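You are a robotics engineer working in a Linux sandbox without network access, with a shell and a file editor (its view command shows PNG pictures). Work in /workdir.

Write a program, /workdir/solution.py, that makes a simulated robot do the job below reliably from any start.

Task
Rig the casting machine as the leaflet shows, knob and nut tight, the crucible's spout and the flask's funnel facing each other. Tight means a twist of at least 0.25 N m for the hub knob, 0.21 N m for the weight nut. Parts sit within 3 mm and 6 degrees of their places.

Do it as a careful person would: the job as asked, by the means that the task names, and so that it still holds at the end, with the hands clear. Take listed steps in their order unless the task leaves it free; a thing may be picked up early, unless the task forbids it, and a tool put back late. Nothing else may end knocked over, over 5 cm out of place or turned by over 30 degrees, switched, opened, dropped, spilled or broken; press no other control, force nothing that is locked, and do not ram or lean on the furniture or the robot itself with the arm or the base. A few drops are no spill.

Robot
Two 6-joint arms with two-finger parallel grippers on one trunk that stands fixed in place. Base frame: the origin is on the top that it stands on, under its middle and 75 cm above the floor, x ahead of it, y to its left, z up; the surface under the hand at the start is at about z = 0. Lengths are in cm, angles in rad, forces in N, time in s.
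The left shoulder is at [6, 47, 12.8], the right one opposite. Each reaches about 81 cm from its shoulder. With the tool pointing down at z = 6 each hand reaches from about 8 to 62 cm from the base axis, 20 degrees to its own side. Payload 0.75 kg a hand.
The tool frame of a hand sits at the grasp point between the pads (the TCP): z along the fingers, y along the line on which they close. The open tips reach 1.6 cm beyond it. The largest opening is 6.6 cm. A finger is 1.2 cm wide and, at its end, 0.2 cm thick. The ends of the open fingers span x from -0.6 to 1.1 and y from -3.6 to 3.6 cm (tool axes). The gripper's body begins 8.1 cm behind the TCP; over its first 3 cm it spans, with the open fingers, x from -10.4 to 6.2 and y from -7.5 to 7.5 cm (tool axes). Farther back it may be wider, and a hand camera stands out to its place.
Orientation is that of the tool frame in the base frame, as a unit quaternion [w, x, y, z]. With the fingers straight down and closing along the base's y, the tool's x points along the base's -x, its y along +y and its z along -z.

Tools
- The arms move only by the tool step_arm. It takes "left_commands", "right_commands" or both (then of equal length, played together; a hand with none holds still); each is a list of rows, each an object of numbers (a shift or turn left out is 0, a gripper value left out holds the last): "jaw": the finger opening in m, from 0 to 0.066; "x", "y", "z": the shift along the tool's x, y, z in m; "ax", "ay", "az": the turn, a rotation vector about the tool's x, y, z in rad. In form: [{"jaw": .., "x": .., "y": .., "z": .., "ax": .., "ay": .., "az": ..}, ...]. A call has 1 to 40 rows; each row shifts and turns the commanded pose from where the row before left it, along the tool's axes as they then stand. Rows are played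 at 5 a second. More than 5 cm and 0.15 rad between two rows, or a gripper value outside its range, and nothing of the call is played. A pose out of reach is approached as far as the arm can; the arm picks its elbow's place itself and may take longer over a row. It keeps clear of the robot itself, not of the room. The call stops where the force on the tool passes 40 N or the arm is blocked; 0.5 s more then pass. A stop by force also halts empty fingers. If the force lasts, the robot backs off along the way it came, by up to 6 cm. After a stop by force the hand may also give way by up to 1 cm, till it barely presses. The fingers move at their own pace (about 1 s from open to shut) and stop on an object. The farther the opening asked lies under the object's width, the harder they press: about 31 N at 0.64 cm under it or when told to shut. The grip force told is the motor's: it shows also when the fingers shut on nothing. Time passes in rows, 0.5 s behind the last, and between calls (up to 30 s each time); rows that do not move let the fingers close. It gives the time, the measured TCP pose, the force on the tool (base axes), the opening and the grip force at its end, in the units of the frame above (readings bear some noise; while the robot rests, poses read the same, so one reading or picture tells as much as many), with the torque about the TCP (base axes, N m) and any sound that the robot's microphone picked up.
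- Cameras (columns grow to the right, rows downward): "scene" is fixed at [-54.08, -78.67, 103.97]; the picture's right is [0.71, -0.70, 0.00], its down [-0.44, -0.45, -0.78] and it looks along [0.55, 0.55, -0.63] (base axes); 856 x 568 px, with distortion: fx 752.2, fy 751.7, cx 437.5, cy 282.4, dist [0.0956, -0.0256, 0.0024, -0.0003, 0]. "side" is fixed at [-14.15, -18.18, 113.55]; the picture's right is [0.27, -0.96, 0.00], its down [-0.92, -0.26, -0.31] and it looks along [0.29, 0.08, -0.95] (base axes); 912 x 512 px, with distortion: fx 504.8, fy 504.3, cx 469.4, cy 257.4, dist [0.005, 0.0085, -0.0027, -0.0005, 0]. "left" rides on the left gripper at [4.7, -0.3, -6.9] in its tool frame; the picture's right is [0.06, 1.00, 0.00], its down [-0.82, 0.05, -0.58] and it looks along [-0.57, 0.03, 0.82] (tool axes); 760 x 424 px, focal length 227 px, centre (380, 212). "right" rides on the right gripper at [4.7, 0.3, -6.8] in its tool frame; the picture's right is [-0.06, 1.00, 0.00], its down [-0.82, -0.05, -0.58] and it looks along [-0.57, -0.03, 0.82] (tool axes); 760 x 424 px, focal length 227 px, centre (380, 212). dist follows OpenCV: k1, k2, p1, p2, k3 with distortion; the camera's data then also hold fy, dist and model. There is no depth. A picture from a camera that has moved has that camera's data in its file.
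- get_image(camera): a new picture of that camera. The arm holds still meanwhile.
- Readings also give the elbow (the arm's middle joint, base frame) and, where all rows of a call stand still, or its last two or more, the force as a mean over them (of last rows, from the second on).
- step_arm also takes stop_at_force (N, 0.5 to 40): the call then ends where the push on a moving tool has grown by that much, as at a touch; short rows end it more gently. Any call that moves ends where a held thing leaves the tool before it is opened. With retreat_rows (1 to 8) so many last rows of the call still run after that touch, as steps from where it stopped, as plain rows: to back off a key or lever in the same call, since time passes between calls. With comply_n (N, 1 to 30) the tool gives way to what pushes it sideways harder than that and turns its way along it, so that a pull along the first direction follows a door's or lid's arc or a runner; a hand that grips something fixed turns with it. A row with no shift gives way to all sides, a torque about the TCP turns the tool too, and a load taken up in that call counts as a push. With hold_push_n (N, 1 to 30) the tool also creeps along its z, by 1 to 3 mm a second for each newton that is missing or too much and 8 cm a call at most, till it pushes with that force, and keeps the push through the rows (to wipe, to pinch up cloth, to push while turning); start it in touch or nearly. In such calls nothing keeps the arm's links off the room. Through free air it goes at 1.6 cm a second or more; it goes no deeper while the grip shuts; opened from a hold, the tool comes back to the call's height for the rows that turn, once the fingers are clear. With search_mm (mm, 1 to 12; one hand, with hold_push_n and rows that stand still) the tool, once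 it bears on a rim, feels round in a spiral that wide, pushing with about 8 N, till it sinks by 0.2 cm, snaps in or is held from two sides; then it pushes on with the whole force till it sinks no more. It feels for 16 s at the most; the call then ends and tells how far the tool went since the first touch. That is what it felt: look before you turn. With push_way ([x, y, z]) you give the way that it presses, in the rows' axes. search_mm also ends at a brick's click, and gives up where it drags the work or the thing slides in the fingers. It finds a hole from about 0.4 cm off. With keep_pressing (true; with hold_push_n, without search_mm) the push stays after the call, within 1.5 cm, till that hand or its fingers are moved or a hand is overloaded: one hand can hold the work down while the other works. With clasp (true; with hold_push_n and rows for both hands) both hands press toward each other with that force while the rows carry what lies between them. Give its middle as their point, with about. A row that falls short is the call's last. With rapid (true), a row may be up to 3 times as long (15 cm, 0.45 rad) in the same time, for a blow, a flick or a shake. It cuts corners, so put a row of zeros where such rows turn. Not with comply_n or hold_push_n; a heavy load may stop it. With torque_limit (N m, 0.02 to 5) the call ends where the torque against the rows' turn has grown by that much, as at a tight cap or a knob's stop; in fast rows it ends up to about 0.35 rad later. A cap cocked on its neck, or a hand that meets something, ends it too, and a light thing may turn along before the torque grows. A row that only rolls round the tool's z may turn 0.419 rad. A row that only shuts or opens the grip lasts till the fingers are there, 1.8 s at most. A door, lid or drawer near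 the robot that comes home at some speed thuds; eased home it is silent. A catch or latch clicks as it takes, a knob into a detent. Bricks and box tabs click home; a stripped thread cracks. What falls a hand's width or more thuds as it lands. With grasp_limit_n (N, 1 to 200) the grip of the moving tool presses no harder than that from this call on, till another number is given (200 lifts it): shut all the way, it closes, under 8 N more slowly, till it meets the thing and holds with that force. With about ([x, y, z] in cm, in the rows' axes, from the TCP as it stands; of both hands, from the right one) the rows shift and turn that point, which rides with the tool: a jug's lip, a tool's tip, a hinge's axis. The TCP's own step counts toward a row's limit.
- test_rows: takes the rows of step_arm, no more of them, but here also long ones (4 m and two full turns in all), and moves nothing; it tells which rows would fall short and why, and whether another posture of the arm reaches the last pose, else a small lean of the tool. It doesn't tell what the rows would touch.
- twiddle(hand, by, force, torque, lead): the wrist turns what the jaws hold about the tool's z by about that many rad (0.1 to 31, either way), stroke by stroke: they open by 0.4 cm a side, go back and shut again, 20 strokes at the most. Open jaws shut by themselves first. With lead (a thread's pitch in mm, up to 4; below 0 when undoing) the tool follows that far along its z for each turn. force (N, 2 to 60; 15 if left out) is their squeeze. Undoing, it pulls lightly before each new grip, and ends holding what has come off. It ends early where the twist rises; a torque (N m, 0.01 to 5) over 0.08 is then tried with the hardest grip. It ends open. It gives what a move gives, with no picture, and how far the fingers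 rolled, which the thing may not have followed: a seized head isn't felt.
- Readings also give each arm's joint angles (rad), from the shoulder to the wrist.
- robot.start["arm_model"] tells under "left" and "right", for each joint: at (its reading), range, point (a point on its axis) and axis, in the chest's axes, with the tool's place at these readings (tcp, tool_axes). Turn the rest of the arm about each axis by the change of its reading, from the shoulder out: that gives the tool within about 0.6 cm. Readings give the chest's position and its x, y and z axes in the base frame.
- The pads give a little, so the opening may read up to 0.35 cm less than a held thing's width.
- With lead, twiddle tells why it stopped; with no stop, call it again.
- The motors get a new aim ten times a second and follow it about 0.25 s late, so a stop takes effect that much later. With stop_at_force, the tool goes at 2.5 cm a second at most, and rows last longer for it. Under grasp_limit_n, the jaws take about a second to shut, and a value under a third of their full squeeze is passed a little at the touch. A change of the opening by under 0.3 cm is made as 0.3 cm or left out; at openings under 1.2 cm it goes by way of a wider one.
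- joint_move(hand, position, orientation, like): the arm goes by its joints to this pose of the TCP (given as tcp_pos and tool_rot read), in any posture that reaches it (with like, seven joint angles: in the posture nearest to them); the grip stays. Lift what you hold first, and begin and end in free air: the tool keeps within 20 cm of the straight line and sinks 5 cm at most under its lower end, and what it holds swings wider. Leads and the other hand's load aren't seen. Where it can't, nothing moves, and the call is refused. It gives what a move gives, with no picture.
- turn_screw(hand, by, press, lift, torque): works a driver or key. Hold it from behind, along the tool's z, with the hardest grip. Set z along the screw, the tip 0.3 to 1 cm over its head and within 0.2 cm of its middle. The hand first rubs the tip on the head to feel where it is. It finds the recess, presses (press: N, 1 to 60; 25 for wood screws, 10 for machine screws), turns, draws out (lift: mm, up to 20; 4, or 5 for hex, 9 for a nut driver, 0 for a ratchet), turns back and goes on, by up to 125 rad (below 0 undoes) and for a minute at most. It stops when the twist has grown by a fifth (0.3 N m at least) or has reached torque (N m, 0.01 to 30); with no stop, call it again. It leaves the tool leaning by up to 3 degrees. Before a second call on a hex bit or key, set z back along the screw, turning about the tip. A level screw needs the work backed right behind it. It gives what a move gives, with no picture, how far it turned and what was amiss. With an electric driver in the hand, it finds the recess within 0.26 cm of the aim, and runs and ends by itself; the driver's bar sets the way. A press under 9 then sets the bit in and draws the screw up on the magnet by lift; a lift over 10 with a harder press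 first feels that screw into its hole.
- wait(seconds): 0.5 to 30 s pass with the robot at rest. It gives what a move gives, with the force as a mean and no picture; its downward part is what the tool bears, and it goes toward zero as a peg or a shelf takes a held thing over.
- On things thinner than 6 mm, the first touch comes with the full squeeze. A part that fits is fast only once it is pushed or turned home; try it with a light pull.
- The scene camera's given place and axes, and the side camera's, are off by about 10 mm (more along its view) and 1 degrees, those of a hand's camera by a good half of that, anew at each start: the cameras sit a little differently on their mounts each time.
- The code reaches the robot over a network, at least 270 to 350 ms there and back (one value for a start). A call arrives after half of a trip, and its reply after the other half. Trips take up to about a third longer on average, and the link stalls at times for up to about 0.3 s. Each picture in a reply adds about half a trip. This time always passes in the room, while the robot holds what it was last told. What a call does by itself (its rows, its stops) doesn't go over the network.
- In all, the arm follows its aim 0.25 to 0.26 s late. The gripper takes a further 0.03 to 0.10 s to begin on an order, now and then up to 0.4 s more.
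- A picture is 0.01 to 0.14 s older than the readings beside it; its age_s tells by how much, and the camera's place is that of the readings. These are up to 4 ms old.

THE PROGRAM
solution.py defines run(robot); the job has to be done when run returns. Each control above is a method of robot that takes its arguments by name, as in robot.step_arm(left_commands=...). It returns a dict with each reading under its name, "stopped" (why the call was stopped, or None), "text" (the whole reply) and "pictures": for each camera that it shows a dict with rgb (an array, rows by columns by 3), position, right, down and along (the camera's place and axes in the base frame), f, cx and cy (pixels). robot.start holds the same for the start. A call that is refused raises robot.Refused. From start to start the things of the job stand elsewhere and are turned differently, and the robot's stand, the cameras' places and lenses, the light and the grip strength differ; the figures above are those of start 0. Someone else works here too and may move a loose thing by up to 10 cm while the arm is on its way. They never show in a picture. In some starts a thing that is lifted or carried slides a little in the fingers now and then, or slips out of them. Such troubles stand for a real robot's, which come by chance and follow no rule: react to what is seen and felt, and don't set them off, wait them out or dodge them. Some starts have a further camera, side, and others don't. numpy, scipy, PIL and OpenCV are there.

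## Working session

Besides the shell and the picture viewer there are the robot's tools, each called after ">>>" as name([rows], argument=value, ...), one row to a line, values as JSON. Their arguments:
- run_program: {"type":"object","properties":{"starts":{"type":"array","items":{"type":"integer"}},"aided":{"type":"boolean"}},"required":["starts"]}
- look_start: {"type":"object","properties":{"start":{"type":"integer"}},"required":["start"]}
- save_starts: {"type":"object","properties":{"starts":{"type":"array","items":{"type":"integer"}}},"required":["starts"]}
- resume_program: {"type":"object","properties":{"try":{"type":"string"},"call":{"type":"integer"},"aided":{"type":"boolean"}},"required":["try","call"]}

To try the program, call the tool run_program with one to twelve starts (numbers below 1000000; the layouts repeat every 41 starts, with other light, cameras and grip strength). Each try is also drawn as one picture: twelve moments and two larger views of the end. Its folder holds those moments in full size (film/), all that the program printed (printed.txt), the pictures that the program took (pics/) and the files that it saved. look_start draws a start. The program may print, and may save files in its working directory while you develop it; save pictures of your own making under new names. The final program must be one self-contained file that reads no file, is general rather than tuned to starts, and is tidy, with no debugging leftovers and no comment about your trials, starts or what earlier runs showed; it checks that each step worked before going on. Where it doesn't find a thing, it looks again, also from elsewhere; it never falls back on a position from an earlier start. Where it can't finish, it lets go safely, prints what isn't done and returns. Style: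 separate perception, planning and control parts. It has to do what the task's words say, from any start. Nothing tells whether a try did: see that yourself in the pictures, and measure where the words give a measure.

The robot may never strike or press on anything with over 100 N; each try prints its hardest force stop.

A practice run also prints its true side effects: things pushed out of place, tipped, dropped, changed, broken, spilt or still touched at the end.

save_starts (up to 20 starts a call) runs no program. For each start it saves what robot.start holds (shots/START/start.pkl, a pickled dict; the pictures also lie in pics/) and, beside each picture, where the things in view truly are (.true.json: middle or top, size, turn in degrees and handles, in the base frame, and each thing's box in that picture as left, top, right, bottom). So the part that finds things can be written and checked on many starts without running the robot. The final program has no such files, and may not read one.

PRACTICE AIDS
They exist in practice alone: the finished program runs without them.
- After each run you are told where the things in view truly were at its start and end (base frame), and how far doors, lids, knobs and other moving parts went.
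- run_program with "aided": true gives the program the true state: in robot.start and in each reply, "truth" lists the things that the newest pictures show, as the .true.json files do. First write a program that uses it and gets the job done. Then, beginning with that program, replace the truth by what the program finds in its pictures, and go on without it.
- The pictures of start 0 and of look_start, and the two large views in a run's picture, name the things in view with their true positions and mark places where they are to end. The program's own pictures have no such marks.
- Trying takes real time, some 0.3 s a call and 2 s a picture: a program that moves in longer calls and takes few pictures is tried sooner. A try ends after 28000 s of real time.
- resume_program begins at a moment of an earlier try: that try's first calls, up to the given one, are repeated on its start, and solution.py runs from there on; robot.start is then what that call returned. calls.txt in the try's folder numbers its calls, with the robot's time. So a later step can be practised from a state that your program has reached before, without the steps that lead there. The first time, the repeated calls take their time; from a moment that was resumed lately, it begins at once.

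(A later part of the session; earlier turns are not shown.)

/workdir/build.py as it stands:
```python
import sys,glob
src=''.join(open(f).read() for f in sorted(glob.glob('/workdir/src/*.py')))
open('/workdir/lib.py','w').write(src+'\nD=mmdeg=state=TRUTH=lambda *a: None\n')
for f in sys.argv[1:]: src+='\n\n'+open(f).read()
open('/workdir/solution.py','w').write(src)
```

```bash
cd /workdir && ls && wc -l src/*.py x_dev.py build.py
```

```text
alltruth.py
build.py
cal0.py
cal1.py
cal2.py
cal3.py
crop.py
dbg.py
dims.py
jl.py
lagplot.py
lg.sh
lib.py
mont.py
multifit.py
off.py
offdet.py
offplan.py
offscene.py
old
parts0.py
pics
pv.py
py
replay.py
resume.txt
runs
shots
solution.py
src
start0
x3.py
x4.py
x5.py
x6.py
x7.py
x_dev.py
x_log.py
   104 src/a_head.py
   143 src/b1_shape.py
    95 src/b2_kinematics.py
   201 src/c_models.py
   366 src/d_view.py
    36 src/e_scene.py
   259 src/f_find.py
    83 src/g_track.py
   271 src/l_plan.py
   136 src/p_arm.py
   248 src/q_hand.py
   118 src/r_job.py
    58 x_dev.py
     5 build.py
  2123 total
```

```bash
cd /workdir && cat src/a_head.py src/b1_shape.py src/b2_kinematics.py
```

```text
"""Rigs the centrifugal casting machine as its leaflet shows.

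Lengths are in cm, angles in rad unless a name says otherwise; a pose is a 4 x 4 matrix.
"""
import copy
import functools
import itertools

import cv2
import numpy as np
from scipy.spatial import ConvexHull, cKDTree
from scipy.spatial.transform import Rotation

cv2.setNumThreads(1)


# ======================================================================================
# Geometry
# ======================================================================================

X, Y, Z = np.eye(3)
FINGERS_DOWN = np.diag([-1.0, 1.0, -1.0])


def unit(v):
    v = np.asarray(v, float)
    return v / np.maximum(np.linalg.norm(v, axis=-1, keepdims=True), 1e-12)


def wrap(angle):
    return (angle + np.pi) % (2 * np.pi) - np.pi


def turn(rotvec):
    return cv2.Rodrigues(np.asarray(rotvec, float))[0]


def rotvec_of(matrix):
    return Rotation.from_matrix(matrix[:3, :3]).as_rotvec()


def pose(position=(0, 0, 0), rotation=None):
    out = np.eye(4)
    out[:3, 3] = position
    if rotation is not None:
        out[:3, :3] = rotation
    return out


def inverse(t):
    return pose(-t[:3, :3].T @ t[:3, 3], t[:3, :3].T)


def apply(t, points):
    return np.asarray(points, float) @ t[:3, :3].T + t[:3, 3]


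def shifted(t, shift):
    return pose(t[:3, 3] + shift, t[:3, :3])


def nudged(t, change):
    """A pose shifted, and turned about its own origin, by six numbers in the outer axes."""
    return pose(t[:3, 3] + change[:3], turn(change[3:]) @ t[:3, :3])


def carried(lever):
    """The matrix that turns a body's nudge into the nudge of a point at the lever's end."""
    return np.block([[np.eye(3), np.cross(np.eye(3), lever).T], [np.zeros((3, 3)), np.eye(3)]])


def difference(a, b):
    return np.r_[a[:3, 3] - b[:3, 3], rotvec_of(a[:3, :3] @ b[:3, :3].T)]


def swing(a, b):
    """The least rotation that takes direction a to direction b, as a rotation vector."""
    axis = np.cross(unit(a), unit(b))
    angle = np.arctan2(np.linalg.norm(axis), unit(a) @ unit(b))
    if np.linalg.norm(axis) < 1e-9:
        axis = np.cross(a, X if abs(unit(a)[0]) < 0.9 else Y)
    return unit(axis) * angle


def angle_between(a, b):
    return float(np.linalg.norm(swing(a, b)))


def heading(v):
    return float(np.arctan2(v[1], v[0]))


def tilt(t):
    return angle_between(t[:3, 2], Z)


def tool_pose(position, yaw, lean=(0, 0, 0)):
    """Fingers down, turned by yaw about the vertical and then leaned by a rotation vector."""
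    return pose(position, turn(lean) @ turn(yaw * Z) @ FINGERS_DOWN)


def yaw_and_lean(tool):
    lean = swing(-Z, tool[:3, 2])
    return heading(turn(-lean) @ -tool[:3, 0]), lean


class Shape:
    """A rigid body: convex solids with hollows, and the edges that a camera may see of it."""

    SIDES = 24

    def __init__(self, spacing=0.1):
        self.spacing = spacing
        self.solids, self.hulls, self.cones = [], [], []
        self.points, self.tangents = np.zeros((0, 3)), np.zeros((0, 3))

    def line(self, a, b):
        a, b = np.array(a, float), np.array(b, float)
        count = max(2, int(round(np.linalg.norm(b - a) / self.spacing)))
        self.add_edge(a + np.outer((np.arange(count) + 0.5) / count, b - a), np.tile(unit(b - a), (count, 1)))

    def loop(self, corners):
        for a, b in zip(corners, np.roll(corners, -1, axis=0)):
            self.line(a, b)

    def box_edges(self, near, far):
        self.loop(near)
        self.loop(far)
        for a, b in zip(near, far):
            self.line(a, b)

    def circle(self, radius, z, frame=np.eye(4)):
        count = max(16, int(2 * np.pi * radius / self.spacing))
        a = np.arange(count) * 2 * np.pi / count
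        self.add_edge(apply(frame, np.c_[radius * np.cos(a), radius * np.sin(a), np.full(count, z)]),
                      np.c_[-np.sin(a), np.cos(a), np.zeros(count)] @ frame[:3, :3].T)

    def add_edge(self, points, tangents):
        self.points, self.tangents = np.vstack([self.points, points]), np.vstack([self.tangents, tangents])

    def turned(self, profile, frame=np.eye(4), outer=False):
        """The corners of a polyhedron that stands for a turned profile of (radius, z)."""
        a = np.arange(self.SIDES) * 2 * np.pi / self.SIDES
        grow = 1 / np.cos(np.pi / self.SIDES) if outer else 1
        return apply(frame, np.vstack([np.c_[grow * r * np.cos(a), grow * r * np.sin(a), np.full(a.size, z)]
                                       for r, z in profile]))

    def lathe(self, profile, frame=np.eye(4), rims=(), limbs=(), hollows=()):
        """A turned solid; rims and limbs number the profile's corners and sides that show as edges."""
        self.solid(self.turned(profile, frame), hollows)
        for i in rims:
            self.circle(*profile[i], frame)
        self.cones += [(frame, profile[i], profile[i + 1]) for i in limbs]

    def bore(self, radius, z0, z1, frame=np.eye(4)):
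        return self.turned([(radius, z0 - 0.01), (radius, z1 + 0.01)], frame, outer=True)

    def block(self, low, high, hollows=()):
        """A box; gives its bottom corners and its top corners."""
        foot = np.array([[low[0], low[1]], [high[0], low[1]], [high[0], high[1]], [low[0], high[1]]], float)
        bottom, top = np.c_[foot, np.full(4, low[2])], np.c_[foot, np.full(4, high[2])]
        self.solid(np.vstack([bottom, top]), hollows)
        return bottom, top

    def solid(self, corners, hollows=()):
        middle = (corners.min(axis=0) + corners.max(axis=0)) / 2
        radius = np.linalg.norm(corners - middle, axis=1).max()
        self.solids.append((middle, radius, self.faces(corners), [self.faces(h) for h in hollows]))
        self.hulls.append(corners)

    @staticmethod
    def faces(corners):
        return np.unique(ConvexHull(corners).equations.round(5), axis=0).astype(np.float32)

    def ball(self):
        """The middle and the radius of a ball around the whole body."""
        corners = np.vstack(self.hulls + [self.points])
        middle = (corners.min(axis=0) + corners.max(axis=0)) / 2
        return middle, np.linalg.norm(corners - middle, axis=1).max()

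    def skin(self):
        """Points all over the outside of the solids, about 0.4 cm apart."""
        points = []
        for corners in self.hulls:
            for a, b, c in corners[ConvexHull(corners).simplices]:
                count = int(max(np.linalg.norm(b - a), np.linalg.norm(c - a), np.linalg.norm(c - b)) / 0.3) + 1
                u, v = np.array(np.triu_indices(count + 1)) / count
                points.append(a + np.outer(u, b - a) + np.outer(1 - v, c - a))
        points = np.vstack(points)
        return points[np.unique(np.round(points / 0.4), axis=0, return_index=True)[1]]

    def clearance(self, poses, points):
        """For each of an array of poses, how far the body stays from the points and from the table."""
        gaps = np.full(len(poses), 5.0)
        for (middle, radius, faces, _), corners in zip(self.solids, self.hulls):
            gaps = np.minimum(gaps, (poses[:, 2, :3] @ corners.T).min(axis=1) + poses[:, 2, 3])
            for i, near in enumerate(points.query_ball_point(poses[:, :3, :3] @ middle + poses[:, :3, 3], radius + 2)):
                if near:
                    local = (points.data[near] - poses[i, :3, 3]) @ poses[i, :3, :3]
                    gaps[i] = min(gaps[i], (local @ faces[:, :3].T + faces[:, 3]).max(axis=1).min())
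        return gaps

    def lowest(self, rotation):
        """The height of the lowest point over the origin when the body is so turned."""
        return min((corners @ rotation[2]).min() for corners in self.hulls)

    def edges(self, eye):
        """Points on the edges and on the limbs as seen from eye, with their directions."""
        points, tangents = [self.points], [self.tangents]
        for frame, (r0, z0), (r1, z1) in self.cones:
            e = apply(inverse(frame), eye)
            ratio = (r0 + (r1 - r0) * (e[2] - z0) / (z1 - z0)) / max(np.hypot(e[0], e[1]), 1e-6)
            if abs(ratio) < 1:
                count = max(2, int(abs(z1 - z0) / self.spacing))
                for a in heading(e) + np.array([-1, 1]) * np.arccos(ratio):
                    p, q = apply(frame, [[r * np.cos(a), r * np.sin(a), z] for r, z in ((r0, z0), (r1, z1))])
                    points.append(p + np.outer((np.arange(count) + 0.5) / count, q - p))
                    tangents.append(np.tile(unit(q - p), (count, 1)))
        return np.vstack(points), np.vstack(tangents)

    def hides(self, eye, points, least=0.04):
        """Which of the points this body hides from eye (all in the body's own frame)."""
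        rays = (points - eye).astype(np.float32)
        length = np.linalg.norm(rays, axis=1)
        hidden = np.zeros(len(points), bool)
        for middle, radius, faces, hollows in self.solids:
            to = middle - eye
            along = np.clip(rays @ to / length, 0, length)
            near = np.flatnonzero(~hidden & (to @ to - 2 * along * (rays @ to) / length + along ** 2 < radius ** 2))
            if near.size:
                enter, leave = self.span(faces, eye, rays[near], 0.0, 1.0)
                inside = np.maximum(leave - enter, 0)
                for hollow in hollows:
                    a, b = self.span(hollow, eye, rays[near], enter, leave)
                    inside -= np.maximum(b - a, 0)
                hidden[near] = inside * length[near] > least
        return hidden

    @staticmethod
    def span(faces, eye, rays, enter, leave):
        rate = rays @ faces[:, :3].T
        rate[np.abs(rate) < 1e-9] = 1e-9
        at = -(faces[:, :3] @ eye.astype(np.float32) + faces[:, 3]) / rate
        return (np.maximum(np.where(rate < 0, at, -np.inf).max(axis=1), enter),
                np.minimum(np.where(rate > 0, at, np.inf).min(axis=1), leave))


class Kinematics:
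    """One arm's chain of six turning joints, from the model that the robot gives."""

    JOINTS = [0, 1, 3, 4, 5, 6]
    STRETCH, FOLD, SWING, BEND, ROLL = 59.6, 17.0, 1.333, (0.3, 2.12), 2.93

    def __init__(self, start, side):
        model = start["arm_model"][side]
        chest = pose(start["chest position"], np.array(start["chest axes"]).T)
        self.rest = np.array(model["at"])[self.JOINTS]
        self.points = apply(chest, np.array(model["point"])[self.JOINTS])
        self.axes = unit(np.array(model["axis"])[self.JOINTS] @ chest[:3, :3].T)
        self.tool = chest @ pose(model["tcp"], Rotation.from_matrix(np.array(model["tool_axes"]).T).as_matrix())
        self.shoulder = self.points[1]
        self.upper, self.fore, self.hand = np.linalg.norm(np.diff([*self.points[[1, 2, 4]], self.tool[:3, 3]], axis=0), axis=1)

    def corrected(self, errors):
        """This chain with six offsets of its joints, a shift and a lean of its foot, and a misplaced tool."""
        foot = nudged(pose(self.shoulder), np.r_[errors[6:11], 0]) @ pose(-self.shoulder)
        true = copy.copy(self)
        true.rest, true.points, true.axes = self.rest - errors[:6], apply(foot, self.points), self.axes @ foot[:3, :3].T
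        true.tool = foot @ self.tool @ nudged(np.eye(4), errors[11:])
        true.shoulder = true.points[1]
        return true

    def forward(self, q):
        """The tool's pose and the Jacobian at joint angles q."""
        t = np.eye(4)
        axes, points = [], []
        for axis, point, change in zip(self.axes, self.points, q - self.rest):
            axes.append(t[:3, :3] @ axis)
            points.append(apply(t, point))
            r = turn(axis * change)
            t = t @ pose(point - r @ point, r)
        t = t @ self.tool
        return t, np.vstack([np.cross(axes, t[:3, 3] - np.array(points)).T, np.array(axes).T])

    def solve(self, goal, q):
        """Joint angles for a tool pose, starting from the nearby posture q."""
        q = np.array(q, float)
        for _ in range(25):
            t, jacobian = self.forward(q)
            error = np.r_[goal[:3, 3] - t[:3, 3], rotvec_of(goal[:3, :3] @ t[:3, :3].T)]
            if np.abs(error).max() < 1e-5:
                break
            q += np.clip(np.linalg.solve(jacobian.T @ jacobian + 1e-6 * np.eye(6), jacobian.T @ error), -0.2, 0.2)
        return q

    def wrist(self, tools):
        return tools[..., :3, 3] - self.hand * tools[..., :3, 2]

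    def bearing(self, tool):
        return heading(self.wrist(tool) - self.shoulder)

    @property
    def outward(self):
        """The normal of the upright plane through the shoulder past which the arm would meet the robot's body."""
        inward = unit(np.cross(self.axes[0], self.points[4] - self.shoulder))
        return -turn(self.axes[0] * (self.SWING - self.rest[0])) @ inward

    def wrist_angles(self, tools):
        """How far the hand is bent from the forearm, and how far it is rolled, for an array of poses."""
        to = self.wrist(tools) - self.shoulder
        span, out = np.linalg.norm(to, axis=-1), np.hypot(to[..., 0], to[..., 1])
        cosine = (span ** 2 + self.fore ** 2 - self.upper ** 2) / (2 * span * self.fore)
        slope = np.arctan2(out, to[..., 2]) + np.arccos(np.clip(cosine, -1, 1))
        forearm = unit(to * [1, 1, 0]) * np.sin(slope)[..., None] + Z * np.cos(slope)[..., None]
        x, y, z = np.moveaxis(np.einsum("...i,...ij->...j", forearm, tools[..., :3, :3]), -1, 0)
        return np.arccos(np.clip(z, -1, 1)), np.arctan2(-y, -x)

    def leeway(self, tools):
        """How far each pose lies inside the arm's reach; a tenth of a radian at the wrist counts as 1 cm."""
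        to, (bend, roll) = self.wrist(tools) - self.shoulder, self.wrist_angles(tools)
        return np.min([self.STRETCH - np.linalg.norm(to, axis=-1), np.hypot(to[..., 0], to[..., 1]) - self.FOLD,
                       to @ self.outward, 10 * (bend - self.BEND[0]), 10 * (self.BEND[1] - bend), 10 * (self.ROLL - abs(roll))], axis=0)

    def roll(self, tool):
        """How far the tool is turned about the vertical from the arm's own plane."""
        wrist_roll = self.wrist_angles(tool)[1]
        return wrist_roll + wrap(yaw_and_lean(tool)[0] - self.bearing(tool) - wrist_roll)

    def path(self, start, goal, step, step_angle):
        """Poses along the straight line, with the wrist rolling the way that its range allows."""
        lean0, lean1 = yaw_and_lean(start)[1], yaw_and_lean(goal)[1]
        roll0, roll1 = self.roll(start), self.roll(goal)
        swept = abs(roll1 - roll0 + wrap(self.bearing(goal) - self.bearing(start))) + np.linalg.norm(lean1 - lean0)
        count = int(max(1, np.ceil(np.linalg.norm(goal[:3, 3] - start[:3, 3]) / step), np.ceil(swept / step_angle)))
        poses = []
        for s in np.arange(1, count + 1) / count:
            position, lean = (1 - s) * start[:3, 3] + s * goal[:3, 3], (1 - s) * lean0 + s * lean1
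            bearing = self.bearing(tool_pose(position, 0, lean))
            poses.append(tool_pose(position, bearing + (1 - s) * roll0 + s * roll1, lean))
        return poses
```

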